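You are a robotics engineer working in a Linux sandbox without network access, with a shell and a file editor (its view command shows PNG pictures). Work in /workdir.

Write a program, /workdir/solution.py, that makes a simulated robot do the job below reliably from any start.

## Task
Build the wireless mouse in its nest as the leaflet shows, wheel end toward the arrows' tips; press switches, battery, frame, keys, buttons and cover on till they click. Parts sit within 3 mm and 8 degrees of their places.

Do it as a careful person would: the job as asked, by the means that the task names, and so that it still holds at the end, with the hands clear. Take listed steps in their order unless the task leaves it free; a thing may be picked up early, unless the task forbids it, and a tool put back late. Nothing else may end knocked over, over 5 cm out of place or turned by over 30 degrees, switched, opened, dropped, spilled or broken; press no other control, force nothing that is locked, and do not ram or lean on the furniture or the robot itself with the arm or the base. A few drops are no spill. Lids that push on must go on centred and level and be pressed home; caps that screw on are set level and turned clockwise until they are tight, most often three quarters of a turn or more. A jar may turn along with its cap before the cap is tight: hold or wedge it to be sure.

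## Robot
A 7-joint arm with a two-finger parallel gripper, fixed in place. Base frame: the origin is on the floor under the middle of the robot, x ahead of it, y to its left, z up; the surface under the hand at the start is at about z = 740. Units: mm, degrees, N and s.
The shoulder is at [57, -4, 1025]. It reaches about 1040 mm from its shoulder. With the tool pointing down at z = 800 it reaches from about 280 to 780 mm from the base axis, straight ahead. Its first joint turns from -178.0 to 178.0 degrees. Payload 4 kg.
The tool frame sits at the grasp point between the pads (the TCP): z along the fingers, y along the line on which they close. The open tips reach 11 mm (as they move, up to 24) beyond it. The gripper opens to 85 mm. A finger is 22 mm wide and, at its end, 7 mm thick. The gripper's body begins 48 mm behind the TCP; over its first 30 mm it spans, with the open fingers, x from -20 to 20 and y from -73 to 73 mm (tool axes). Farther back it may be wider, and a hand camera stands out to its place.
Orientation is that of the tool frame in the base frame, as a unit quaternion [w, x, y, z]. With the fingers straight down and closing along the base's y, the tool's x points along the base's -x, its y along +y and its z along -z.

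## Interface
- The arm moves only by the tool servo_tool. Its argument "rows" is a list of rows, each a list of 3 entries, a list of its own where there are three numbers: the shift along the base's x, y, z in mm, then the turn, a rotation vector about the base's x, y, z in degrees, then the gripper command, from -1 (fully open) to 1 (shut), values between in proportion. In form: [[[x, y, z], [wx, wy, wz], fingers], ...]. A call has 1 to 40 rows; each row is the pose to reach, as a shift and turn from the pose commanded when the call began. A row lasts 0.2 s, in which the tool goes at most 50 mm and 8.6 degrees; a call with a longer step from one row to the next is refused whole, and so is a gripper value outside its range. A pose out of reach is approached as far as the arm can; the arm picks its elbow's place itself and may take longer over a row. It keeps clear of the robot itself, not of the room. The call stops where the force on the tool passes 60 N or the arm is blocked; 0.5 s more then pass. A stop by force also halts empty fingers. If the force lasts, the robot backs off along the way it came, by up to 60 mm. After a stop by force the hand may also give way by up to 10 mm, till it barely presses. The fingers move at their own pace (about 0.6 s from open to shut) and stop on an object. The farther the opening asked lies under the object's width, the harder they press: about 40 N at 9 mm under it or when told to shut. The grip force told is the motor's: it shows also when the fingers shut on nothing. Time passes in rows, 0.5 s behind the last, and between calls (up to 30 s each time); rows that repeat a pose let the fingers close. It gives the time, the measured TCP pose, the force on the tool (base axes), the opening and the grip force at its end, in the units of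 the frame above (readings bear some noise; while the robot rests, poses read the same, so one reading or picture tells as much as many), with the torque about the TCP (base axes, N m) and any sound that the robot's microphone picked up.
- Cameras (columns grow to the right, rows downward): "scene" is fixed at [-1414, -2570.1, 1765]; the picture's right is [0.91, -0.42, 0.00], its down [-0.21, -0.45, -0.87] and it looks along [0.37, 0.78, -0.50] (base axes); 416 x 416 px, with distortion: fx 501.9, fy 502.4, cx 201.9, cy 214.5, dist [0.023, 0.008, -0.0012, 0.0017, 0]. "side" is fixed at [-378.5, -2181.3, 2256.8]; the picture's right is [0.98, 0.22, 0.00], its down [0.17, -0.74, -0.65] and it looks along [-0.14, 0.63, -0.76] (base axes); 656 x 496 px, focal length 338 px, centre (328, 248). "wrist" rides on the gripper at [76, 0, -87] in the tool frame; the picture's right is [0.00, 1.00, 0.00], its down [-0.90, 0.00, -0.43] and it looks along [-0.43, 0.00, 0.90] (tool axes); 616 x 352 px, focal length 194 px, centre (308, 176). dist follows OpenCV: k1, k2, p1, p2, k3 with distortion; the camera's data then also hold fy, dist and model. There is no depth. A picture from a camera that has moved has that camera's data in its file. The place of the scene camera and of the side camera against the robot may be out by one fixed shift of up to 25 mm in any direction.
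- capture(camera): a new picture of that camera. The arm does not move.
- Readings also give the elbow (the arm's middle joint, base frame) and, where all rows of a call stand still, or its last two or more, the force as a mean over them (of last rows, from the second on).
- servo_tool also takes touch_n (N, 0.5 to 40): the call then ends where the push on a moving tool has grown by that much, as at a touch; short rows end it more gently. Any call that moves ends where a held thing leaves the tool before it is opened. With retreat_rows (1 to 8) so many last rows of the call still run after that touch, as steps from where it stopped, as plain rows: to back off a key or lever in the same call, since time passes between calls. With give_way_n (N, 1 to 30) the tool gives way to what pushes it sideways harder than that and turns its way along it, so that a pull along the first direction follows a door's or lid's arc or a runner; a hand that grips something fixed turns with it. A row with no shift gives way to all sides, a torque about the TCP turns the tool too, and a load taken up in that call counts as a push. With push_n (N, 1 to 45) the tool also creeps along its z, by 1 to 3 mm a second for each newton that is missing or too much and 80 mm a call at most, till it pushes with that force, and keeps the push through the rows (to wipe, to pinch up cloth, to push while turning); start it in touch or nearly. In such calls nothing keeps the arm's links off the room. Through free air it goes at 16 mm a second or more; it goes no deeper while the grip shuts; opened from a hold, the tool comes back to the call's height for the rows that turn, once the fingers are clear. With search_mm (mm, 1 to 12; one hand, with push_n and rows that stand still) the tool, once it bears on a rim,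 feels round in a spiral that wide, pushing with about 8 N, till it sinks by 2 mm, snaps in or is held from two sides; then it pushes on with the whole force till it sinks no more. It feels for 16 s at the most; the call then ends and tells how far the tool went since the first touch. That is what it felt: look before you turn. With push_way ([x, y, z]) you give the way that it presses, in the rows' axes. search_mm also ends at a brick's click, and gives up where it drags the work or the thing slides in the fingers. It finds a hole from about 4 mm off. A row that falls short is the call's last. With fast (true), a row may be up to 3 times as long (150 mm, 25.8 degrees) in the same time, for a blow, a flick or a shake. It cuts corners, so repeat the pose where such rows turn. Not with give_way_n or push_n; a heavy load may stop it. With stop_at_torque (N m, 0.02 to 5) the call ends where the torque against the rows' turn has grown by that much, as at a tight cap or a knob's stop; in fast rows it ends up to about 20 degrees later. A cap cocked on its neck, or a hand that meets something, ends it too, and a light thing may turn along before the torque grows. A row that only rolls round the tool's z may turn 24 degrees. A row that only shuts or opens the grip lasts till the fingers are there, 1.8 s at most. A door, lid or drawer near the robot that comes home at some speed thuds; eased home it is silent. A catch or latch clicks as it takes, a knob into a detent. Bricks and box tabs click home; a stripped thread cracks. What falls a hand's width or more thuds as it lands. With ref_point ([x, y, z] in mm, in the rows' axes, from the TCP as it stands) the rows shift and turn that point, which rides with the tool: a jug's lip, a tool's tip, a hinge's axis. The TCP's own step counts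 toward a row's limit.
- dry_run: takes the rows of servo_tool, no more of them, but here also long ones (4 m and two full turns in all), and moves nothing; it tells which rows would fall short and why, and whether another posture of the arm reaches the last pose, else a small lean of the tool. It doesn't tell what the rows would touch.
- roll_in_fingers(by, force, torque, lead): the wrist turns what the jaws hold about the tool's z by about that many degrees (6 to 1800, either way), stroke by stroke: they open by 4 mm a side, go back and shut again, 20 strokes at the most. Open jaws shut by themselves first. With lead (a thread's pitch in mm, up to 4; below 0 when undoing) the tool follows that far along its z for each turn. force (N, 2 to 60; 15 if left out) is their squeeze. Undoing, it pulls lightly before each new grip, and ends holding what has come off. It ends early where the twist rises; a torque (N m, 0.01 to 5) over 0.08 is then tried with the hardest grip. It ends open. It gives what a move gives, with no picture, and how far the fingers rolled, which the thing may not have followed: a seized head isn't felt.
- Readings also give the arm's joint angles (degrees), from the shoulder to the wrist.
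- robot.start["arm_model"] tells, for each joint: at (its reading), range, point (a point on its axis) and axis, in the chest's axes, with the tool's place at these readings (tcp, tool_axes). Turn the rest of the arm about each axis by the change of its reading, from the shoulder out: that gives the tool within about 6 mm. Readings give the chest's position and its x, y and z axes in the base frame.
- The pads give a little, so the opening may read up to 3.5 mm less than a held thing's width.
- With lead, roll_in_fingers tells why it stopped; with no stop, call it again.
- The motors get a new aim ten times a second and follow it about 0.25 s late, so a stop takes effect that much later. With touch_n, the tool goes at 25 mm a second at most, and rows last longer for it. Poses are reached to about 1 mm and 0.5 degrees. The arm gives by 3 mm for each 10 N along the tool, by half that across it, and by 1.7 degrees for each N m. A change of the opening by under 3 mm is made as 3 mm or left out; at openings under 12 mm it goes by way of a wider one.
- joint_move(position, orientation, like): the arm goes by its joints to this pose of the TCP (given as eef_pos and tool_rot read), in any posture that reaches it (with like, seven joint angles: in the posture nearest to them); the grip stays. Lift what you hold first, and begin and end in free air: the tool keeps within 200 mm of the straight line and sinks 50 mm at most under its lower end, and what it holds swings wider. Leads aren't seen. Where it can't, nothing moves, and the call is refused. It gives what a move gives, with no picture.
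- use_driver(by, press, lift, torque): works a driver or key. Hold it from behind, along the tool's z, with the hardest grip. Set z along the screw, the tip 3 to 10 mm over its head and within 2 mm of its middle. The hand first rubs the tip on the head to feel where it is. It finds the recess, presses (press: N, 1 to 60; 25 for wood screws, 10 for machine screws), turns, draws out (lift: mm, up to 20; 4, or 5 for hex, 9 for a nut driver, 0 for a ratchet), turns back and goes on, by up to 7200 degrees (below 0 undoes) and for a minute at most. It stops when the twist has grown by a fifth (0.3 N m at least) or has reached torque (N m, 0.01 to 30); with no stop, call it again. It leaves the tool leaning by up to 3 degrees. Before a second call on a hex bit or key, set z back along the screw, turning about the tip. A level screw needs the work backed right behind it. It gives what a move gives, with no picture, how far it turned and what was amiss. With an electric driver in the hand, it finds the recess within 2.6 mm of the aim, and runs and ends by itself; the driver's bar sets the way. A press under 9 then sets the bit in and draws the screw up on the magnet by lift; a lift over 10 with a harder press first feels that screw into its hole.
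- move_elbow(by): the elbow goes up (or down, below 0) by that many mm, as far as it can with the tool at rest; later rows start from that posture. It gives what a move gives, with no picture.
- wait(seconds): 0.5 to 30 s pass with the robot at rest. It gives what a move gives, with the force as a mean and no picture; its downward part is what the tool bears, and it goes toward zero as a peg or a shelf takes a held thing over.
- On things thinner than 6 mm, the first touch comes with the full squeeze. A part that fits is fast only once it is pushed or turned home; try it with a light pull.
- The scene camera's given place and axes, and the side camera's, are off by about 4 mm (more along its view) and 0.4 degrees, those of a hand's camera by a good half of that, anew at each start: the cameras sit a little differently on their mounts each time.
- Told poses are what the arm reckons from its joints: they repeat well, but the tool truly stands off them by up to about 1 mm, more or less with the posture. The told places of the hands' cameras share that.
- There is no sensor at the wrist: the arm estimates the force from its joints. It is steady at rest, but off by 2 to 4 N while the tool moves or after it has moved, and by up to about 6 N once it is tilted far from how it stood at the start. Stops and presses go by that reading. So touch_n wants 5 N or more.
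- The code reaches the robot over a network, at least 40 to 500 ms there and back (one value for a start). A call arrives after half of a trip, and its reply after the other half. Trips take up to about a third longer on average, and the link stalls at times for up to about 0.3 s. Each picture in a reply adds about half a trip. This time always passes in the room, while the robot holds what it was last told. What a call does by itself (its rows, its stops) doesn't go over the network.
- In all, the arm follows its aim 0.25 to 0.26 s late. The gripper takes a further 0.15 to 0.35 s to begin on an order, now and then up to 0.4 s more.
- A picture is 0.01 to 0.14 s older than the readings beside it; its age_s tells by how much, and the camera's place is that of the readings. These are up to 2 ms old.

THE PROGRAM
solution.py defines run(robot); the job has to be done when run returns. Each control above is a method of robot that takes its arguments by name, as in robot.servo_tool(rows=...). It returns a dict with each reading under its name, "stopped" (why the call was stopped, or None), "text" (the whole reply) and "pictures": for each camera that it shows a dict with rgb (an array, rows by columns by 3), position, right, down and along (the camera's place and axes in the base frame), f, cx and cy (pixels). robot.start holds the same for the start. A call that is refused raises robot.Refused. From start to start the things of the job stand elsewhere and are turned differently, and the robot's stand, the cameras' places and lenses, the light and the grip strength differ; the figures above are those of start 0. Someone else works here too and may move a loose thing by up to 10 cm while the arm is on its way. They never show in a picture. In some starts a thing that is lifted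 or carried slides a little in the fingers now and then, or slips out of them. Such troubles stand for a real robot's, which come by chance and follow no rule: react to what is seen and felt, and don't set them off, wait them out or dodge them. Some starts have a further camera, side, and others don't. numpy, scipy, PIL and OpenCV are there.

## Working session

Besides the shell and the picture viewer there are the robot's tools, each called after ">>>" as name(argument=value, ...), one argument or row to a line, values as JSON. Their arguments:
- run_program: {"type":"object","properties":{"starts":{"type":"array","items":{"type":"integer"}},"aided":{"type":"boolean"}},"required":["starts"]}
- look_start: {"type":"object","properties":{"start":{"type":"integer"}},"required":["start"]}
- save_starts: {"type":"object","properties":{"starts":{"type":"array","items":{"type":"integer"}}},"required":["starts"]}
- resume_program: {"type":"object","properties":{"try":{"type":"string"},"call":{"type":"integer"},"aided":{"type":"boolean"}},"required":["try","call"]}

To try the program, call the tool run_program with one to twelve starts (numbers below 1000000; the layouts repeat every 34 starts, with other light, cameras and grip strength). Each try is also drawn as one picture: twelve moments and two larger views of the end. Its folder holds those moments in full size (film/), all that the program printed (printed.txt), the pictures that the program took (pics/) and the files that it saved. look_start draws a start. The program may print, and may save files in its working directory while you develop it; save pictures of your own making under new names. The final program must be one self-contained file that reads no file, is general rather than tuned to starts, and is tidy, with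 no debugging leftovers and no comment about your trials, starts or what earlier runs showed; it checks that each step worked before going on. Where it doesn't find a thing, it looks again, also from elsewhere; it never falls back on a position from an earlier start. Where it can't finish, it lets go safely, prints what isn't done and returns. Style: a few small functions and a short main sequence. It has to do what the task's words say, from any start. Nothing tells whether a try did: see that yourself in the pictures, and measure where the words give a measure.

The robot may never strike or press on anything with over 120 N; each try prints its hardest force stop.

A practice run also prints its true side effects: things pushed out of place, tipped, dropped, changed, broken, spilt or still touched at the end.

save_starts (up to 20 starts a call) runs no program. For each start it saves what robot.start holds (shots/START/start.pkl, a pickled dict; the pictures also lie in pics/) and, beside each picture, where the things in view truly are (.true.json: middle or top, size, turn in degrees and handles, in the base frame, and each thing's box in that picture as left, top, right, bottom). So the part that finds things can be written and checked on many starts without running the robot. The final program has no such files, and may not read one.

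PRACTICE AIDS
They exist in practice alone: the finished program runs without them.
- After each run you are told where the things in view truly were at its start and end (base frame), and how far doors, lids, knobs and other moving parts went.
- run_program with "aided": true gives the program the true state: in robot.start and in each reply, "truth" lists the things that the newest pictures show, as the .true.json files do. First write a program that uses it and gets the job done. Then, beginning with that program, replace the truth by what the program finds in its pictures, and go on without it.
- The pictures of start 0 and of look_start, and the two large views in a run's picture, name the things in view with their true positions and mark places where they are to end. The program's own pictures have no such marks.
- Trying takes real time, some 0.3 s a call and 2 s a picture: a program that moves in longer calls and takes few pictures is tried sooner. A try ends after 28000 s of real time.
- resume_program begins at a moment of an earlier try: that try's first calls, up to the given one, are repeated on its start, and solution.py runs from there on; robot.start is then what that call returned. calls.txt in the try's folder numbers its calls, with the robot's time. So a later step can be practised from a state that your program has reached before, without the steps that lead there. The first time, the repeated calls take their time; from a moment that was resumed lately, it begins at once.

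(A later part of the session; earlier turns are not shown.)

```bash
cd /workdir && cat src/f_bench.py src/h_fit.py src/dev.py
```

```text
# ---------------------------------------------------------------- the bench

CELL = 4
CELLS = np.stack(np.meshgrid(np.arange(-100, 1200, CELL), np.arange(-1000, 1100, CELL), indexing="ij"), -1)
HAND = np.array([(0, 0, 5, 22), (0, 35, -15, 30), (0, -35, -15, 30), (0, 42, -55, 33), (0, -42, -55, 33), (0, 0, -100, 45),
                 (72, 25, -95, 28), (72, -25, -95, 28), (0, 0, -170, 52), (0, 0, -240, 52), (0, 0, -310, 60)], float)


def cell(layer, points):
    """A map's values at these points."""
    index = np.clip(np.rint((points[..., :2] - CELLS[0, 0]) / CELL).astype(int), 0, np.array(layer.shape) - 1)
    return layer[index[..., 0], index[..., 1]]


def room(blocked):
    """How far each cell is from a blocked one."""
    return CELL * cv2.distanceTransform((~blocked).astype(np.uint8), cv2.DIST_L2, 5)


def spot_nest(view, z):
    """The nest's rough pose, from its two orange arrows on a light plate; None if it doesn't show."""
    red, green, blue = np.moveaxis(view.rgb, -1, 0)
    _, _, stats, middles = cv2.connectedComponentsWithStats(((red > 1.22 * blue) & (red > 1.12 * green) & (red > 90)).astype(np.uint8))
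    arrows = view.ground(middles[1:][stats[1:, 4] >= 3], z)
    inside = level(list(itertools.product(np.linspace(-44, 44, 5), np.linspace(-70, 70, 7))), 0)
    around = level([p for p in itertools.product(range(-60, 61, 20), range(-88, 89, 22)) if abs(p[0]) == 60 or abs(p[1]) == 88], 0)
    best, nest = 0.6, None
    for a, b in itertools.permutations(arrows, 2):
        if abs(np.linalg.norm(b - a) - 82) < 6:
            pose = at(*(a + b) / 2, bearing(b - a)) @ shift(y=-30.7)
            light = view.read(view.thing & (view.rgb.min(2) > 80), apply(pose, inside)).mean()
            merit = light * (1 - view.read(view.thing, apply(pose, around)).mean())
            if merit > best:
                best, nest = merit, pose
    return nest


class Bench:
    """What is known of the table: the nest, where parts were seen, what is bare, and what has been fitted."""

    def __init__(self, arm):
        self.arm, self.table = arm, 740.2
        self.bare = np.zeros(CELLS.shape[:2], bool)
        self.ever_bare = self.bare.copy()
        self.sightings = []     # (middle, size and colour) of things on the mat
        self.left = []          # points where the hand has put down or lost a part
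        self.fitted = []        # the steps that are done
        self.nest = self.headroom = None

    def look(self):
        """Takes a picture and brings the map and the sightings up to date."""
        view, points = self.arm.view(), self.points()
        shown = view.read(view.open, points) & (view.slant(points) < 1.25)
        bare = ~view.read(view.thing, points)
        self.bare[shown] = bare[shown]
        self.ever_bare |= shown & bare
        view.things = [(middle, signs) for middle, signs in view.blobs(self.table + 6) if kinds(signs)]
        crowded = cv2.dilate((view.thing | ~view.open).astype(np.uint8), np.ones((9, 9))) > 0
        self.sightings = [(middle, signs) for middle, signs in self.sightings if view.read(crowded, middle)
                          and all(np.linalg.norm(middle - new) > 15 for new, _ in view.things)] + view.things
        return view

    def points(self):
        return np.dstack([CELLS, np.full(self.bare.shape, self.table)])

    def find_nest(self):
        arm = self.arm
        self.nest = spot_nest(arm.view(arm.robot.start["pictures"]["wrist"]), self.table + 10)
        arm.swing(arm.unpolar(430, 0, self.table + 300))
        for radius, angle in itertools.product((520, 600), (0, 45, -45, 22, -22)):
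            if self.nest is None:
                arm.go(arm.unpolar(radius, angle, self.table + 300))
                self.nest = spot_nest(arm.view(), self.table + 10)
        if self.nest is None:
            raise Trouble("the nest wasn't found")

    def survey(self, turned=0):
        """Looks the table over in three arcs, and learns where tall things stand."""
        arm = self.arm
        radius, angle = arm.polar(self.nest)[:2]
        arcs = ((360, 12, (-51, -17, 17, 51)), (490, 12, (50, 25, 0, -25, -50)),
                (np.clip(radius + 50, 580, 660), 22, (-42, -21, 0, 21, 42)))
        for reach, lean, angles in arcs:
            for side in angles:
                self.travel(arm.unpolar(reach, angle + side + turned, self.table + 210, 0, 0, lean, 0))
                self.look()
        behind = apply(inv(self.nest), self.points())[..., 1] > -100
        unseen = ~self.ever_bare & behind
        self.headroom = room(unseen & (room(room(~unseen) > 80) < 115))

    def calibrate(self):
        """Finds how the camera sits on the tool, and the nest's exact pose, from views all round the nest."""
        arm, views = self.arm, []
        for heading, back, height in ((0, 50, 55), (90, 25, 80), (90, 70, 48), (180, 50, 55), (260, 25, 80), (260, 55, 48)):
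            self.travel(self.nest @ turn(z=heading) @ hand(-back, 0, height, 0))
            views.append(arm.view())

        def scene(values):
            mount = MOUNT @ shift(*values[6:9]) @ turn(*values[9:])
            return [(view, view.tool @ mount, shape, pose, ()) for view in views
                    for shape, pose in ((NEST, nudged(self.nest, values)), (view.fingers, view.tool))]

        values, score = align(scene, [20, 20, 0.3, 0.01, 0.01, 20, 5, 5, 8, 1, 1, 1], (12, 9, 7, 5, 3, 2, 1.5, 1.25, 1.25))
        if score < 0.5:
            raise Trouble("the camera couldn't be calibrated on the nest")
        arm.mount, self.nest = MOUNT @ shift(*values[6:9]) @ turn(*values[9:]), nudged(self.nest, values)
        self.table = self.nest[2, 3] - 10
        log("calib", values, score, self.nest[:3, 3])

    def clear(self, pose):
        """Whether the hand, in this pose, is clear of the leaflets, which lean away from the robot."""
        balls = apply(pose, HAND[:, :3])
        lean = 0.6 * (balls[:, 2:] - self.table) * self.nest[:3, 1]
        return self.headroom is None or np.all(cell(self.headroom, balls - lean) > HAND[:, 3] + 4)

    def allows(self, pose):
        """Whether the hand can come down to this pose."""
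        return all(self.arm.reaches(p) and self.clear(p) for p in (pose, raised(pose, 40)))

    def travel(self, goal):
        """Moves to the goal over the things on the table, and round the leaflet if need be."""
        arm = self.arm
        arm.raise_elbow()
        below = tip_depth(arm.gap) + (12 if arm.part else 0)
        height = max(self.table + 48 + below, min(arm.aim[2, 3], goal[2, 3]))
        start, end = (raised(pose, max(0, height - pose[2, 3])) for pose in (arm.aim, goal))
        for back in (0, 40, 80, 140, 220):
            drawn = [shift(*-back * self.nest[:3, 1]) @ pose for pose in (start, end)]
            drawn = [new if arm.reaches(new) else old for new, old in zip(drawn, (start, end))]
            poses = [start, *drawn, end, goal] if back else [start, end, goal]
            if all(self.clear(pose) for pose, _ in arm.path(poses, 25)[:-1] if apart(pose, start) > 5 < apart(pose, end)):
                return arm.go(*poses, pace=32 if arm.part else 45)
        raise Trouble("there is no clear way")

    def bodies(self, nest=None):
        """The shapes and poses of the nest and of what is fitted in it."""
        nest = self.nest if nest is None else nest
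        return [(NEST, nest)] + [(step.part.shape, nest @ step.place) for step in self.fitted]


def kinds(signs):
    return [part for part in PARTS if part.resembles(signs)]


# ---------------------------------------------------------------- fitting parts

class Step:
    """A part's place in the mouse.

    entry: how high over its place it may meet its guides; lodged: how high over it it is surely in them.
    press: where the shut finger tips press it home.
    """

    def __init__(self, part, place, entry, lodged, press=None, hold=None, play=4.0):
        self.part, self.place, self.entry, self.lodged = part, shift(*place), entry, lodged
        self.press, self.hold, self.play = press, hold or part.hold, play


STEPS = [
    Step(BOTTOM, (0, 0, 0), 10, 2.5, play=10),
    Step(LENS, (0, -3.5, 2.4), 3, 1.2),
    Step(BOARD, (0, 15.55, 7.8), 10.5, 2),
    Step(SWITCH, (0, 10.6, 9.4), 3, 3.3, hand(4.5, 0, 6.5, 0), grip(3, 0, 3, 0, 12.6), play=3),
    *(Step(SWITCH, (s * 16.45, 32.8, 9.4), 3, 1.8, hand(s * 6.5, 0, 6.5, 0), play=3) for s in SIDES),
    Step(WHEEL, (0, 33.5, 16.3), 14, 1.4),
    *(Step(WEIGHT, (x, -36.6, 2.4), 5, 2.5) for x in (-14, 0, 14)),
    Step(BATTERY, (0, -21.7, 2.4), 5, 2.8, hand(0, 2, 12.2, 90)),
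    Step(FRAME, (0, 0, 7.7), 23, 2.8, hand(0, 5, 15, 90), play=10),
    *(Step(KEY, (0, y, 19.9), 4, 2.2, hand(0, -5, 15.1, 90)) for y in (13.3, 2)),
    Step(LEFT, (-17.05, 23.8, 19.5), 10, 5.2, hand(-2, 8, 10.3, 0)),
    Step(RIGHT, (17.05, 23.8, 19.5), 10, 5.2, hand(2, 8, 10.3, 0)),
    Step(COVER, (0, -30.9, 19.5), 5, 3.5, hand(0, 5, 16.3, 0), play=10),
]


def mouse_pose(bench, view):
    """The pose of the nest with all that is fitted in it, as this view shows it."""
    arm = bench.arm
    held = [(arm.part.shape, view.tool @ arm.held)] if arm.part else []

    def scene(values):
        bodies = bench.bodies(nudged(bench.nest, values))
        return [(view, view.camera, *body, bodies + held) for body in bodies if body[0] is not BOTTOM.shape]

    values, score = align(scene, [0.5, 0.5, 0.01, 0.01, 0.01, 0.4], (2.5, 2, 1.5, 1.25))
    log("  base", (inv(bench.nest) @ nudged(bench.nest, values))[:3, 3], values[5], score)
    return nudged(bench.nest, values)


def insert(bench, step):
    """Sets the held part into its guides, feeling for them if it lands on a rim; gives the pose of its seat."""
    arm = bench.arm
    for _ in range(2):
        bench.travel(raised(bench.nest @ step.place @ inv(arm.held), max(step.entry, 10) + 14))
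        seat = mouse_pose(bench, look_at_held(bench)) @ step.place
        goal = seat @ inv(arm.held)
        if step.part is COVER:
            arm.go(*(seat @ shift(0, -2.5, z) @ inv(arm.held) for z in (20, step.entry + 1.5)), pace=8)
        arm.land(raised(goal, step.entry + 1.5))
        arm.clicked = False
        arm.feel(raised(goal, -4), 6)
        log("  DEPTH", (inv(seat) @ arm.tool @ arm.held)[:3, 3])
        if (arm.tool - goal)[2, 3] > step.lodged:
            arm.servo([(arm.aim, arm.twist)] * 2, push_n=8, search_mm=3)
            arm.aim = arm.tool
            log("  NOTE SEARCH", (inv(seat) @ arm.tool @ arm.held)[:3, 3], arm.reading["stopped"])
        if arm.clicked or (arm.tool - goal)[2, 3] <= step.lodged:
            let_go(arm, step.hold[1] + step.play)
            arm.go(raised(arm.aim, 24), pace=6)
            return seat
        arm.go(raised(arm.aim, step.entry + 4), pace=6)
    raise Trouble("it won't go into its place")


def press(arm, tips):
    """Presses with the shut fingers, up to three times, till there is a click."""
    tool = tips @ shift(z=-tip_depth(0))
    for force in (32, 32, 38):
        if not arm.clicked:
            arm.open(0)
            arm.go(raised(tool, 25), raised(tool, 7))
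            arm.feel(raised(tool, -6), 6)
            top = (arm.tool - tool)[2, 3]
            arm.feel(raised(arm.aim, -30), force)
            log("  TOP", top, (arm.tool - tool)[:3, 3], "CLICK" if arm.clicked else "NOCLICK")
            arm.go(raised(tool, 25), pace=8)
    if not arm.clicked:
        raise Trouble("it doesn't click")


def check_seated(bench, step, seat):
    bench.arm.open(50)
    pose, score = fit(step.part.shape, seat, [bench.look()], ON_TABLE, bench.bodies())
    log("  SEAT", (inv(seat) @ pose)[:3, 3], rotvec(inv(seat) @ pose)[2], score, truth(step.part, pose))


def recover(bench):
    """Frees the hand after a mishap; gives the point about which the part should be."""
    arm = bench.arm
    if arm.part:
        try:
            arm.go(raised(arm.aim, 20), pace=8)
            set_down(bench, np.clip(arm.polar(arm.aim)[5], -30, TIPPED))
            return bench.left[-1]
        except Slip:
            pass
    bench.left.append(np.r_[arm.tool[:2, 3], bench.table])
    arm.open(min(85, arm.gap + 8))
    arm.go(raised(arm.aim, 25), pace=8)
    if arm.polar(arm.aim)[5] > 40:
        radius, angle = arm.polar(arm.aim)[:2]
        arm.go(raised(arm.aim, max(0, bench.table + 130 - arm.aim[2, 3])))
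        arm.swing(arm.unpolar(min(radius - 30, 620), angle, bench.table + 130))
    return bench.left[-1]


def install(bench, step):
    log("==", step.part.name, "call", REC.n)
    near = None
    for _ in range(7):
        try:
            pick_up(bench, step.part, step.hold, near)
            seat = insert(bench, step)
            check_seated(bench, step, seat)
            if step.press is not None and not bench.arm.clicked:
                press(bench.arm, seat @ step.press)
                check_seated(bench, step, seat)
            return bench.fitted.append(step)
        except Trouble as trouble:
            log("  TROUBLE", REC.n, trouble, "t", bench.arm.reading["clock"], "in nest", (inv(bench.nest) @ bench.arm.tool)[:3, 3])
            if "click" in str(trouble):
                break
            near = recover(bench)
        except Missing as trouble:
            log("  TROUBLE", REC.n, trouble)
            break
    log("  NOTE gave up")
    bench.fitted.append(step)


def build(bench, first=0):
    for k, step in enumerate(STEPS):
        if k >= first:
            checkpoint(bench, k)
            install(bench, step)


def run(robot):
    bench = Bench(Arm(robot))
    bench.find_nest()
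    bench.survey()
    bench.calibrate()
    build(bench)


# ---- development wrapper
import pickle as _pk, builtins as _b, traceback as _tb
_out = None
def log(*x):
    global _out
    if _out is None: _out = open('out.txt', 'w')
    _out.write(' '.join(str(np.round(v, 2)) if isinstance(v, (float, np.ndarray, np.floating)) else str(v) for v in x) + '\n'); _out.flush()
np.set_printoptions(suppress=True, precision=2, linewidth=200)
RESUME = None
class Rec:
    def __init__(s, r):
        s._r = r; s.start = r.start; s.Refused = r.Refused; s.n = 0; s.f = open('rec.pkl', 'wb'); s.truth = r.start.get('truth')
        _pk.dump(('start', {}, s.start), s.f)
    def __getattr__(s, name):
        def call(**kw):
            out = getattr(s._r, name)(**kw); s.n += 1
            if out.get('truth') is not None: s.truth = out['truth']
            _pk.dump((name, kw, out), s.f); s.f.flush()
            return out
        return call
def checkpoint(bench, k):
    a = {n: v for n, v in vars(bench.arm).items() if n != 'robot'}
    b = {n: v for n, v in vars(bench).items() if n != 'arm'}
    b['fitted'] = None
    _pk.dump((k, a, b), open('ck_%d.pkl' % REC.n, 'wb'))
def resumed():
    k, a, b = _pk.load(open('/workdir/runs/%s/ck_%d.pkl' % RESUME, 'rb'))
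    REC.n = RESUME[1]
    for _ in range(REC.n): _pk.dump(('skip', {}, {}), REC.f)
    arm = Arm.__new__(Arm); vars(arm).update(a); arm.robot = REC; arm.clicked = False
    bench = Bench(arm); vars(bench).update(b)
    bench.fitted = STEPS[:k]
    log('####'); build(bench, k)
_run = run
def run(robot):
    global REC
    REC = Rec(robot)
    try: resumed() if RESUME else _run(REC)
    except (Exception, SystemExit): log(_tb.format_exc()); print(_tb.format_exc()[-150:])
_NM={'bottom':'mouse bottom','lens':'sensor lens','board':'mouse board','switch':'micro switch','wheel':'scroll wheel','weight':'brass weight','battery':'battery pack','frame':'mouse frame','key':'speed key','left button':'left mouse button','right button':'right mouse button','cover':'palm cover'}
def truth(part, pose):
    c = apply(pose, (part.shape.corners.min(0) + part.shape.corners.max(0)) / 2)
    T = [t for t in (REC.truth or []) if t['name'] == _NM[part.name]]
    if not T: return 'T-'
    t = min(T, key=lambda t: np.linalg.norm(c - t['centre']))
    return 'T%s y%.0f t%s z%s' % (np.round(c - t['centre'], 1), wrap(bearing(pose[:, 1]) - 90 - t['yaw']), t['tilt'], t['foot_top_z'])
def extra(r):
    known = ('stopped', 'text', 'clock', 'eef_pos', 'tool_rot', 'wrist_force', 'moment', 'finger_gap', 'grasp_force', 'joint angles', 'elbow', "joints allow a turn about the tool's z of", 'chest position', 'chest axes', 'truth', 'pictures')
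    return [(k, v) for k, v in r.items() if k not in known and not k.startswith(('stopped in', 'mean force'))] + [l for l in r['text'].split('\n') if l.split(':')[0] not in r]
```

```bash
cd /workdir && cat src/g_handle.py; cat s.py o.sh tl.py ld.py rl.py ed.py
```

```text
# ---------------------------------------------------------------- finding loose parts

def overlook(bench, point, slant=0):
    """A close view from above a point of the table, or from one side with this slant."""
    outward = bearing(point - bench.arm.shoulder)
    for lean, twist, side in itertools.product((0, 12, -12, 25, -25, 38, 50), (0, 30, -30, 60, -60), SIDES):
        tool = hand(0, 0, 0, outward + twist, lean)
        eye = at(*point[:2], bench.table + 160, outward + twist) @ shift(-160 * np.tan(np.radians(lean - 8)), 160 * side * slant)
        tool = shift(*(eye - tool @ MOUNT)[:3, 3]) @ tool
        tool = raised(tool, max(0, bench.table + 62 - tool[2, 3]))
        if bench.allows(tool):
            bench.arm.open(85) if bench.arm.gap < 40 else None
            bench.travel(tool)
            return bench.look()
    raise Trouble("it can't be looked at")


def silhouette(view, part, pose, margin):
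    return covered(view.thing.shape, [view.project(apply(pose, part.shape.corners))], margin)


def examine(bench, part, point, lost=False):
    """Looks closely for the part about a point; gives its pose and the view, or None.

    It is sought at the blobs that resemble it and, if it was lost there, all about the point.
    """
    view = overlook(bench, point)
    blobs = [middle for middle, signs in view.things if part.resembles(signs) and np.linalg.norm(middle - point) < 50]
    places = [(middle, 14) for middle in sorted(blobs, key=lambda middle: np.linalg.norm(middle - point))]
    views = [view]
    for middle, radius in places + [(point, 50)] * lost:
        middle = np.r_[middle[:2], bench.table]
        pose, score = search(part, part.rests[:1], [view], middle, radius)
        if len(part.rests) > 1 and (score < 0.45 or any(np.linalg.norm(middle - left) < 70 for left in bench.left)):
            views = views[:2] if len(views) > 1 else [view, overlook(bench, point, 0.55)]
            pose, score = search(part, part.rests, views, middle, radius)
        twin = {LEFT: RIGHT, RIGHT: LEFT}.get(part)
        v, u = np.nonzero(silhouette(view, part, pose, 0) & view.open)
        coloured = part.signs[3, 1] < 1 or len(u) > 9 and part.resembles(view.signs(u, v, bench.table + 6))
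        log("  examine", part.name, radius, len(views), score, coloured, pose[:3, 3], bearing(pose[:, 1]) - 90, pose[2, 2], truth(part, pose))
        if score > 0.38 and coloured and (not twin or score > search(twin, twin.rests, views, middle, radius)[1]):
            view.others = view.thing & ~silhouette(view, part, pose, 3)
            return right_way_round(bench, part, pose, view) if part.spot else pose, view
    return None


def locate(bench, part):
    """Finds a loose part of this kind, the one nearest to the nest first; looks the table over again if need be."""
    for turned in (6, -6, None):
        tried = []
        while points := [middle for middle, signs in bench.sightings if part.resembles(signs)
                         and all(np.linalg.norm(middle - old) > 20 for old in tried)]:
            tried.append(min(points, key=lambda point: np.linalg.norm(point - bench.nest[:3, 3])))
            if found := examine(bench, part, tried[-1]):
                return found
        if turned is not None:
            log("  NOTE survey")
            bench.survey(turned)
    raise Missing("it is nowhere to be seen")


def whiteness(view, part, pose):
    """How much the middle of the part's top stands out white."""
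    points = np.array([[(x, s * part.spot[0], part.size[2] + 0.2) for s in (-1, 0, 1)] for x in np.linspace(-1, 1, 5)])
    if (view.camera - pose)[:3, 3] @ pose[:3, 2] < part.size[2] + 10:
        return 0
    pale = cv2.remap(view.colour.min(2), view.project(apply(pose, points)).astype(np.float32), None, cv2.INTER_LINEAR)
    return np.mean(pale[:, 1] - pale[:, ::2].max(1))


def right_way_round(bench, part, pose, view):
    """Finds the face of a box that has the white spot, from the sides too; if none shows it, it is underneath."""
    ways = [pose @ shift(*part.middle) @ turn(*angles) @ shift(*-part.middle) for angles in [(), *part.spot[1]]]
    white = np.array([whiteness(view, part, way) for way in ways])
    for k in np.argsort(-white):
        tools = [hand(*apply(pose, part.middle)[:2], bench.table + 55, bearing(ways[k][:3, 2]) + off) for off in (0, 40, -40)]
        tool = next(filter(bench.allows, tools), None)
        if white.max() < 0.15 and abs(ways[k][2, 2]) < 0.5 and tool is not None:
            bench.travel(tool)
            view = bench.look()
            white[k] = whiteness(view, part, fit(part.shape, ways[k], [view], ON_TABLE)[0])
    log("  white", white)
    return ways[np.argmax(white + [0.15 * (way[2, 2] < -0.5) for way in ways])]


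# ---------------------------------------------------------------- taking parts and putting them down

class Grasp:
    """A hold on a part that lies in this pose: the fingers come to it askew by some degrees, open by some play."""

    def __init__(self, part, pose, hold, skew=0, play=12):
        self.part, self.pose, self.hold, self.skew, self.play = part, pose, hold, skew, play
        self.gap = min(85, hold[1] + play + min(24, part.size.max()) * np.sin(np.radians(abs(skew))))

    def tool(self, pose):
        return nudged(pose @ self.hold[0], [0, 0, 0, 0, 0, self.skew]) @ shift(z=-tip_depth(self.hold[1]))

    def crowding(self, bench, view):
        """How many points of the fingers' soles would come down on other things."""
        soles = apply(self.tool(self.pose), [(x, s * (self.gap / 2 + out), tip_depth(self.gap) - back) for x in (-11, -5, 0, 5, 11)
                                             for s in SIDES for out, back in ((1, 0), (4, 0), (8, 0), (8, 8), (14, 11))])
        low = soles[:, 2] < bench.table + 12
        soles[:, 2] = bench.table + 3
        return view.read(view.others, soles)[low].sum()

    def effort(self, bench, view):
        _, _, _, twist, _, lean, _ = bench.arm.polar(self.tool(self.pose))
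        return 5 * self.crowding(bench, view) + 2 * abs(self.skew) + abs(lean) / 3 + abs(twist) / 30 - self.play


def easiest(bench, view, part, pose, holds, skews=(0,)):
    """The easiest way to take a part by one of these holds, or None if the arm can take none."""
    grasps = [Grasp(part, pose, hold, skew, play) for hold in holds for skew in skews for play in (12, 8, 5)]
    best = min((grasp for grasp in grasps if bench.allows(grasp.tool(pose))), key=lambda grasp: grasp.effort(bench, view), default=None)
    if best: log("  grasp skew", best.skew, "play", best.play, "crowd", best.crowding(bench, view), bench.arm.polar(best.tool(pose))[[0, 3, 5]], best.hold[1])
    return best


def take(bench, grasp, above):
    """Looks at the part once more from just over it, then grips and lifts it."""
    arm, part, pose, width = bench.arm, grasp.part, grasp.pose, grasp.hold[1]
    arm.open(grasp.gap)
    bench.travel(raised(grasp.tool(pose), 26))
    view = bench.look()
    seen, score = fit(part.shape, pose, [view], ON_TABLE)
    if score < 0.35 or apart(seen, pose) > 3:
        raise Trouble("it has been moved")
    pose, _ = fit(part.shape, pose, [above, view], [3, 3, 0.5, 0.01, 0.01, 8], reaches=(2, 1.5, 1.25))
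    goal = grasp.tool(pose)
    arm.feel(goal, 7, pace=3)
    if arm.tool[2, 3] - goal[2, 3] > 1.6:
        raise Trouble("the fingers met something")
    bench.left.append(apply(pose, part.middle))
    arm.open(0)
    miss = (inv(arm.tool) @ goal)[:3, 3]
    log("  grip t", arm.reading["clock"], arm.gap, width, miss, "hover", score, (seen - pose)[:3, 3])
    if not width - 4 < arm.gap < width + 2.5:
        raise Trouble("the fingers missed it")
    arm.part, arm.held = part, shift(miss[0], 0, miss[2] + tip_depth(width)) @ inv(grasp.hold[0])
    arm.go(raised(goal, 22), pace=8)


def look_at_held(bench):
    """A view, with the held part's pose in the fingers brought up to date; it must not have slid far."""
    arm, view = bench.arm, bench.look()
    pose = view.tool @ arm.held
    seen, score = fit(arm.part.shape, pose, [view], [2, 0.3, 0.1, 0.3, 0.3, 2], axes=view.tool)
    slid = [fit(arm.part.shape, view.tool @ shift(z=20 + z) @ turn(y=tilt) @ shift(z=-20) @ arm.held, [view],
                [3, 0.3, 3, 0.3, 8, 2], axes=view.tool) for z, tilt in ((3, 0), (1, 12), (1, -12))]
    new = inv(view.tool) @ seen
    b = max(slid, key=lambda s: s[1]); b = inv(view.tool) @ b[0], b[1]
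    log("  held", (new - arm.held)[:3, 3], rotvec(new @ inv(arm.held)), score, "slid", (b[0] - arm.held)[:3, 3], rotvec(b[0] @ inv(arm.held))[1], b[1], truth(arm.part, seen))
    if score < max(0.3, *(other - 0.2 for _, other in slid)):
        raise Trouble("it has slid in the fingers")
    arm.held = new
    return view


def let_go(arm, gap):
    arm.part = arm.held = None
    arm.open(gap)


def free_spot(bench, lean):
    """The tool's pose for putting the held part down with this lean, where the table is bare under the whole hand."""
    arm, part, space = bench.arm, bench.arm.part, room(~bench.bare)
    spots = bench.points()[::4, ::4][(space > part.size.max() / 2 + 26)[::4, ::4] & (bench.headroom > 130)[::4, ::4]]
    spots = spots[abs(np.linalg.norm(spots[:, :2] - arm.shoulder[:2], axis=1) - 505) < 165]
    spots = spots[np.argsort(np.linalg.norm(spots - (arm.aim + bench.nest)[:3, 3] / 2, axis=1))]
    for twists in ((0, 25, -25), (55, -55, 85, -85)):
        for spot, twist in itertools.product(spots, twists):
            tool = hand(0, 0, 0, bearing(spot - arm.shoulder) + twist, lean)
            corners = apply(tool @ arm.held, part.shape.corners)
            tool = shift(*spot - np.r_[corners.mean(0)[:2], corners[:, 2].min()]) @ tool
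            balls = apply(tool, HAND[:, :3])
            if (bench.allows(tool) and bench.allows(raised(tool, 65))
                    and np.all((cell(space, balls) > HAND[:, 3]) | (balls[:, 2] - HAND[:, 3] > bench.table + 22))):
                log("  spot", spot, twist, lean)
                return tool
    raise Trouble("there is no free spot to put it")


def set_down(bench, lean):
    """Puts the held part on a free spot, with the fingers leaning that much, and notes where it is."""
    arm, tool = bench.arm, free_spot(bench, lean)
    radius, angle = arm.polar(tool)[:2]
    upright_over, leaning_over = arm.unpolar(radius - 30, angle, bench.table + 130), raised(tool, 105)
    if lean > 25:
        bench.travel(upright_over)
        arm.swing(leaning_over)
    bench.travel(raised(tool, 25))
    arm.feel(raised(tool, 4), 5, pace=4) or arm.feel(raised(tool, -4), 5)
    bench.left.append(apply(arm.tool @ arm.held, arm.part.middle))
    let_go(arm, arm.gap + 12)
    arm.go(raised(arm.aim, 15), pace=8)
    if lean > 25:
        arm.go(leaning_over)
        arm.swing(upright_over)


# ---------------------------------------------------------------- standing parts up, and fetching them into reach

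def turned_holds(part, holds):
    """These holds, on every side of the part that looks the same."""
    return [(turn(z=angle) @ tips, width) for tips, width in holds for angle in part.turns]


def tipping_holds(part, pose, table):
    """Holds with the pads' corners by which a lying part is tipped over, so that its top comes up."""
    lean = -12 if part is KEY else 0
    corners = apply(pose, part.shape.corners)
    for axis, side in itertools.product((0, 1), SIDES):
        way = side * np.cross(pose[:3, axis], [0, 0, 1])
        if abs(pose[2, axis]) < 0.2 and way @ pose[:3, 2] > -0.1:
            face = corners[abs(part.shape.corners - part.middle)[:, axis] > part.size[axis] / 2 - 0.3].mean(0)
            for cover in np.arange(4, 0, -0.25):
                corner = np.r_[(face - cover * way)[:2], max(face[2] - cover, table + 0.7 - 21.4 * np.sin(np.radians(lean)))]
                tips = hand(*corner, bearing(way), lean) @ shift(x=10.7)
                if apply(hand(0, 0, 0, 0, TIPPED) @ shift(x=10.7) @ inv(tips), corners)[:, 2].min() < -1.8:
                    break
            yield inv(pose) @ tips, part.size[axis]


def leaning_holds(part, pose, table):
    """Holds for moving a part on the table as it lies, with the fingers leaning more and more."""
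    if upright(pose):
        holds = turned_holds(part, [*part.others, part.hold])
    else:
        middle = apply(pose, part.middle)
        holds = [(inv(pose) @ hand(*middle[:2], max(table + 0.8, middle[2] - 5), bearing(pose[:3, axis]) + 90), part.size[axis])
                 for axis in range(3) if abs(pose[2, axis]) < 0.2]
    for (tips, width), flip, lean in itertools.product(holds[:12], (0, 180), range(-30, 61, 10)):
        corner = np.copysign(10.7, lean)
        yield tips @ turn(z=flip) @ shift(x=-corner * (1 - abs(lean) / 40)) @ turn(y=lean) @ shift(x=corner), width


TIPPED = 68     # the greatest lean at which the hand puts a part down


def pick_up(bench, part, hold, near=None):
    """Finds a part, stands it up or fetches it if need be, and takes it by this hold."""
    arm = bench.arm
    for _ in range(5):
        pose, view = (near is not None and examine(bench, part, near, lost=True)) or locate(bench, part)
        holds = turned_holds(part, [hold]) if upright(pose) else tipping_holds(part, pose, bench.table)
        grasp = direct = easiest(bench, view, part, pose, holds)
        if not direct or direct.crowding(bench, view):
            fetch = easiest(bench, view, part, pose, leaning_holds(part, pose, bench.table), (0, 12, -12, 24, -24))
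            if fetch and (not direct or fetch.crowding(bench, view) < direct.crowding(bench, view)):
                grasp = fetch
        if not grasp:
            raise Missing("it is out of reach")
        take(bench, grasp, view)
        if grasp is direct and upright(pose):
            arm.held = arm.held @ grasp.hold[0] @ inv(hold[0])
            return look_at_held(bench)
        rise = np.degrees(np.arccos(np.clip(pose[2, 2], -1, 1))) if grasp is direct else 0
        set_down(bench, min(TIPPED, arm.polar(grasp.tool(pose))[5] + rise))
        near = bench.left[-1]
    raise Trouble("it couldn't be brought into a position to take it")
import glob,sys,re,numpy as np
ds=sorted(glob.glob('runs/*')); n=sys.argv[1] if len(sys.argv)>1 else ds[-1][5:8]
for d in ds:
    if not d.startswith('runs/'+n): continue
    L=open(d+'/out.txt').read().split('\n'); cur=''; print('#',d)
    for i,l in enumerate(L):
        if l.startswith('=='): cur=l[3:]
        bad='TROUBLE' in l or 'NOCLICK' in l or 'Error' in l or 'Trouble:' in l or 'NOTE' in l or ('servo' in l and 'snap' not in l)
        m=re.match(r'  (held|SEAT) \[([^\]]*)\]',l)
        if m and np.abs(np.array(m.group(2).split(),float)).max()>1.6: bad=True
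        t=re.search(r'T\[([^\]]*)\] y\S+ t(\d+)',l)
        if l.startswith('  held') and t and np.abs(np.array(t.group(1).split(),float)).max()>2: bad=True
        if 'examine' in l and (' 50 ' in l[:30] or re.search(r'\d (0\.[0-3]\d*) ',l[:40]) or 'False' in l): bad=True
        if 'elbow' in l and len(sys.argv)>2: bad=True
        if 'grasp' in l and not ('skew 0 play 12 crowd 0' in l): bad=True
        if bad: print('  ',cur,'|',l.strip().replace('np.float64','')[:170])
    print('   last:',cur)
#!/bin/bash
# o.sh [from-pattern] : the last run's log
cd /workdir; cat $(ls -d runs/* | tail -1)/out.txt | awk "/${1:-.}/{p=1} p" | sed 's/np.float64//g; s/np.int64//g; s/stopped in row/row/; s/: the force on the tool chang[a-z ]*/ touch/' | cut -c1-220
from rl import *
import sys
d=sys.argv[1]; names=sys.argv[2].split(','); last={}
for i,(n,kw,r) in enumerate(load(d)):
    if 'clock' in r: t=r['clock']
    for T in r.get('truth') or []:
        if any(x in T['name'] for x in names):
            key=(T['name'],tuple(T['centre']),T['yaw'],T['tilt'])
            if not any(k[0]==key[0] and np.abs(np.array(k[1])-key[1]).max()<2 and abs(k[3]-key[3])<5 for k in last):
                last[key]=1
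                if len(sys.argv)<4 or int(sys.argv[3])<=i<=int(sys.argv[4]): print(i,t,*key,T['foot_top_z'])
from rl import *
import sys
for _f in sorted(glob.glob('/workdir/src/[a-k]_*.py')): exec(compile(open(_f).read(),_f,'exec'))
def told(p):
    T=shift(*p['position']); U,_,V=np.linalg.svd(np.stack([p['right'],p['down'],p['along']],1)); T[:3,:3]=U@V; return T
def reading_pose(r):
    w, x, y, z = r['tool_rot']
    T = shift(*r['eef_pos']); T[:3, :3] = Rotation.from_quat([x, y, z, w]).as_matrix(); return T
def views(P,mount=None):
    off=np.median([(told(p)@inv(MOUNT))[:3,3]-p['last']['eef_pos'] for p in P],0)
    return [View(p,shift(*-off)@told(p)@inv(MOUNT),MOUNT if mount is None else mount,p['last']['finger_gap']) for p in P]
def show(view,bodies,c,span,n=400,gamma=.8,gain=1.1,occl=()):
    eye=view.camera[:3,3]; c=np.array(c,float); a=c-eye; D=np.linalg.norm(a); a/=D
    r=view.camera[:3,0]; r=r-a*(r@a); r/=np.linalg.norm(r); d=np.cross(a,r)
    g=(np.arange(n)-n/2+.5)*span/n
    uv=view.project(c+g[None,:,None]*r+g[:,None,None]*d).astype(np.float32)
    im=np.ascontiguousarray((np.clip(gain*(np.clip(cv2.remap(view.rgb,uv,None,cv2.INTER_LANCZOS4),0,255)/255.)**gamma,0,1)*255).astype(np.uint8)[...,::-1])
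    for k,(s,T) in enumerate(bodies):
        try: pts=view.match(s,T,[b for j,b in enumerate(bodies) if j!=k]+list(occl),1)[0]
        except Trouble: continue
        X=apply(T,pts)-eye
        for u,v in np.c_[X@r,X@d]/(X@a)[:,None]*D*n/span+n/2:
            if 0<=u<n-1 and 0<=v<n-1: im[int(v):int(v)+2,int(u):int(u)+1]=[(255,0,255),(0,255,255),(255,255,0),(0,0,255)][k%4]
    return im
class Done(BaseException): pass
class Replay:
    """feeds recorded replies back; stops at call `upto` or at the first mismatch"""
    Refused=type('Refused',(Exception,),{})
    def __init__(s,d,upto=10**9): s.L=load(d); s.start=s.L[0][2]; s.n=0; s.upto=upto; s.truth=s.start.get('truth')
    def __getattr__(s,name):
        def call(**kw):
            if s.n+1>=len(s.L) or s.n>=s.upto or s.L[s.n+1][0]!=name: raise Done(f'{s.n} {name}')
            s.n+=1; out=s.L[s.n][2]
            if out.get('truth') is not None: s.truth=out['truth']
            return out
        return call
_d=open('/workdir/src/dev.py').read(); exec(_d[_d.index('_NM='):])
def log(*x): print(*(np.round(v,2) if isinstance(v,(float,np.ndarray,np.floating)) else v for v in x))
def ck(d,n):
    k,a,b=pickle.load(open(f'runs/{d}/ck_{n}.pkl','rb'))
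    b['fitted']=STEPS[:k]
    return k,a,b
def cks(d): return sorted(int(f.split('_')[-1][:-4]) for f in glob.glob(f'runs/{d}/ck_*.pkl'))
def allviews(d):
    P=pics(d); k,a,b=ck(d,cks(d)[-1]); V=views(P,a['mount'])
    for v,p in zip(V,P): v.truth=p['truth']; v.call=p['call']; v.gap=p['last']['finger_gap']
    return {v.call:v for v in V}
def someviews(d,lo,hi):
    P=[p for p in pics(d) if lo<=p['call']<=hi]; k,a,b=ck(d,cks(d)[-1]); off=np.median(a['offsets'],0); out={}
    for p in P:
        v=View(p,shift(*-off)@told(p)@inv(MOUNT),a['mount'],p['last']['finger_gap']); v.truth=p['truth']; v.call=p['call']; v.gap=p['last']['finger_gap']; out[v.call]=v
    return out
def iterviews(d,pred=lambda p:True):
    k,a,b=ck(d,cks(d)[-1]); off=np.median(a['offsets'],0); last=None
    with open(f'runs/{d}/rec.pkl','rb') as f:
        i=-1
        while True:
            try: n,kw,r=pickle.load(f)
            except EOFError: return
            i+=1
            if 'eef_pos' in r: last=r
            if n=='capture' and last:
                p=dict(r['pictures']['wrist']); p['call']=i; p['gap']=last['finger_gap']
                if pred(p):
                    v=View(p,shift(*-off)@told(p)@inv(MOUNT),a['mount'],last['finger_gap']); v.truth=r.get('truth'); v.call=i; v.gap=last['finger_gap']; yield v
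import pickle,glob,numpy as np,cv2
np.set_printoptions(suppress=True,precision=2,linewidth=190)
def load(d):
    out=[]
    with open(f'runs/{d}/rec.pkl','rb') as f:
        while True:
            try: out.append(pickle.load(f))
            except EOFError: return out
def pics(d):
    out=[]; last=None
    for i,(n,kw,r) in enumerate(load(d)):
        if 'eef_pos' in r: last=r
        if n=='capture':
            p=dict(r['pictures']['wrist']); p['truth']=r.get('truth'); p['last']=last; p['call']=i; out.append(p)
    return out
def grid(ims,nc):
    h=max(i.shape[0] for i in ims); w=max(i.shape[1] for i in ims)
    ims=[cv2.copyMakeBorder(np.ascontiguousarray(i),0,h-i.shape[0],0,w-i.shape[1],cv2.BORDER_CONSTANT) for i in ims]
    while len(ims)%nc: ims.append(np.zeros_like(ims[0]))
    return np.vstack([np.hstack(ims[i:i+nc]) for i in range(0,len(ims),nc)])
def sub(f,a,b):
    f='/workdir/src/'+f; s=open(f).read(); assert s.count(a)==1,(f,s.count(a),a); open(f,'w').write(s.replace(a,b))
def between(f,a,b,new):
    f='/workdir/src/'+f; s=open(f).read(); i=s.index(a); j=s.index(b,i) if b else len(s); open(f,'w').write(s[:i]+new+s[j:])
```

```bash
cd /workdir && sed -n '/== switch call 113/,/== wheel/p' runs/027_start8/out.txt | sed 's/np.float64//g' | cut -c1-200 | head -70; df -h /workdir | tail -1; du -sh runs; nproc
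```

```text
== switch call 113
  examine switch 14 1 0.81 True [414.01 506.06 743.28] -181.56 0.0 T[-0.5  0.2  0.3] y-2 t90 z[740.0, 746.0]
  white [0 0]
  grasp skew 0 play 12 crowd 0 [610.83 122.44  -0.  ] 12.6
  grip t 269.1 12.8 12.6 [ 0.27 -0.01  0.18] hover 0.82 [-0.12  0.18  0.1 ]
  spot [332.   488.   740.33] -25 68
  examine switch 14 2 0.74 True [330.26 486.59 740.33] -142.48 1.0 T[-0.7 -0.4 -0.2] y2 t0 z[740.0, 747.0]
  white [1.03 0.  ]
  grasp skew 0 play 12 crowd 0 [559.36 -23.31  -0.  ] 12.6
  grip t 322.3 12.8 12.6 [-0.1   0.02 -0.2 ] hover 0.85 [0.13 0.25 0.22]
  held [-0.63 -0.22 -0.  ] [-0.02 -0.   -0.24] 0.75 slid [-1.58 -0.06  0.91] -4.0 0.58 T[-1.4  0.2 -0.9] y-179 t0 z[763.0, 771.0]
  held [-0.23 -0.   -0.  ] [ 0.    0.01 -0.09] 0.6 slid [-1.01  0.02 -0.61] -7.39 0.58 T[-0.4  1.7 -0.9] y-180 t1 z[784.0, 792.0]
  base [ 0.33 -0.03  0.  ] 0.07 0.67
  DEPTH [0.07 0.18 2.5 ]
  SEAT [-0.78 -0.02 -0.  ] 9.28 0.61 T[-1.5  1.  -1.8] y173 t0 z[761.0, 769.0]
  TOP 2.25 [0.33 1.34 1.95] NOCLICK
  TOP 2.15 [ 0.73 -0.36  1.95] NOCLICK
  TOP 2.05 [0.43 0.44 2.05] NOCLICK
  TROUBLE 173 it doesn't click t 384.6 in nest [ 4.67  9.63 63.47]
  NOTE gave up
== switch call 173
  examine switch 14 2 0.74 True [373.36 467.17 743.28] -80.84 0.0 T[-0.1 -0.3  0.3] y-11 t90 z[740.0, 746.0]
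  white [0.   0.35]
  grasp skew 0 play 12 crowd 0 [566.53  42.64   0.  ] 12.6
  grip t 405.6 13.6 12.6 [-0.28 -0.27 -0.61] hover 0.85 [0.01 0.13 0.11]
  spot [332.   472.   740.33] -25 68
  examine switch 14 2 0.7 True [329.4  469.9  740.33] 46.44 1.0 T[-0.6 -0.1 -0.2] y-178 t0 z[740.0, 747.0]
  white [1.03 0.  ]
  grasp skew 0 play 12 crowd 0 [541.65 -13.73  -0.  ] 12.6
  grip t 455.7 12.8 12.6 [ 0.05 -0.21 -0.21] hover 0.89 [0.28 0.17 0.31]
  held [-0.8 -0.2 -0. ] [-0.03 -0.01  0.21] 0.72 slid [-1.63 -0.19  0.64] -4.74 0.79 T[-1.3  0.1 -1.2] y-179 t0 z[763.0, 770.0]
  held [-0.15 -0.04  0.  ] [-0.01  0.02  0.39] 0.66 slid [0.69 0.11 2.24] -2.14 0.66 T[-0.6  1.5 -0.9] y-180 t0 z[785.0, 792.0]
  base [0.38 0.08 0.  ] 0.07 0.57
  DEPTH [0.19 0.98 0.09]
  SEAT [-0.57 -0.79 -0.  ] 0.65 0.91 T[-0.8  0.7 -0.8] y-179 t0 z[761.0, 768.0]
    servo [32] [0. 0. 0.] stopped in row 27: the force on the tool chan [-0.4, -1.1, 2.5] 0.0 [('heard', 'snap')]
  TOP 1.15 [ 0.42  0.9  -0.25] CLICK
  SEAT [-0.36 -0.68 -0.  ] 0.19 0.91 T[-0.5  0.6  0.2] y179 t0 z[760.0, 767.0]
== switch call 222
  examine switch 14 1 0.78 True [654.1  431.33 743.28] -17.78 -0.0 T[-0.6  0.3  0.3] y177 t90 z[740.0, 746.0]
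  white [0 0]
  grasp skew 0 play 12 crowd 0 [734.86  36.54  10.  ] 7.0
  grip t 509.4 7.2 7.0 [ 0.35 -0.09 -0.4 ] hover 0.91 [0.11 0.08 0.12]
  spot [636.   328.   740.33] 0 10.0
  examine switch 14 2 0.8 True [634.69 330.55 743.28] -60.06 -0.0 T[-0.6  0.5  0.3] y-110 t90 z[740.0, 746.0]
  white [0 0]
  grasp skew 0 play 12 crowd 0 [663.1  -88.89  -0.  ] 12.6
  grip t 559.2 12.8 12.6 [-0.28  0.01 -0.11] hover 0.88 [0.12 0.04 0.01]
  spot [572.   152.   740.33] 25 68
    NOTE swing refused
  examine switch 14 2 0.74 True [571.36 150.37 740.33] -140.38 1.0 T[ 0.4  0.4 -0.2] y-1 t180 z[740.0, 747.0]
  white [-0.01  0.  ]
  grasp skew 0 play 12 crowd 0 [541.48  22.85   0.  ] 12.6
  grip t 611.4 12.8 12.6 [ 0.16 -0.15 -0.51] hover 0.92 [0.14 0.03 0.12]
  spot [604.    40.   740.33] -25 68
  examine switch 14 2 0.72 True [599.08  41.71 743.28] -20.41 -0.0 T[0.4 0.5 0.3] y-69 t90 z[740.0, 746.0]
  white [0.71 0.  ]
  grasp skew 0 play 12 crowd 0 [552.01 -24.3    0.  ] 12.6
  grip t 660.1 12.8 12.6 [ 0.16 -0.06  0.72] hover 0.96 [ 0.04 -0.02  0.04]
  spot [572.   152.   740.33] 25 68
  examine switch 14 2 0.71 True [571.25 151.52 740.33] 40.1 1.0 T[ 0.3  0.5 -0.2] y-1 t0 z[740.0, 747.0]
  white [0.95 0.  ]
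  grasp skew 0 play 12 crowd 0 [533.23  23.59   0.  ] 12.6
  grip t 711.1 12.8 12.6 [ 0.24  0.09 -0.13] hover 0.88 [0.32 0.08 0.29]
  held [-0.65  0.18 -0.  ] [ 0.02  0.01 -0.06] 0.81 slid [-1.43  0.19  1.09] -0.25 0.81 T[-0.1  0.2 -1.3] y0 t1 z[763.0, 770.0]
  held [-0.02 -0.26  0.  ] [-0.02  0.01 -0.52] 0.59 slid [-1.74 -0.33  2.77] 1.62 0.7 T[-0.8  1.  -1. ] y-0 t0 z[785.0, 792.0]
  base [ 0.2  -0.12  0.  ] 0.17 0.63
  DEPTH [-0.18  1.06 -0.39]
  SEAT [-0.22 -0.68  0.  ] 0.11 0.81 T[-0.4  0.3 -0.8] y0 t0 z[761.0, 768.0]
    servo [32] [0. 0. 0.] stopped in row 28: the force on the tool chan [0.6, 1.2, 3.9] 0.0 [('heard', 'snap')]
/dev/vda        252G  5.0G   77G   7% /
3.5G	runs
2
```

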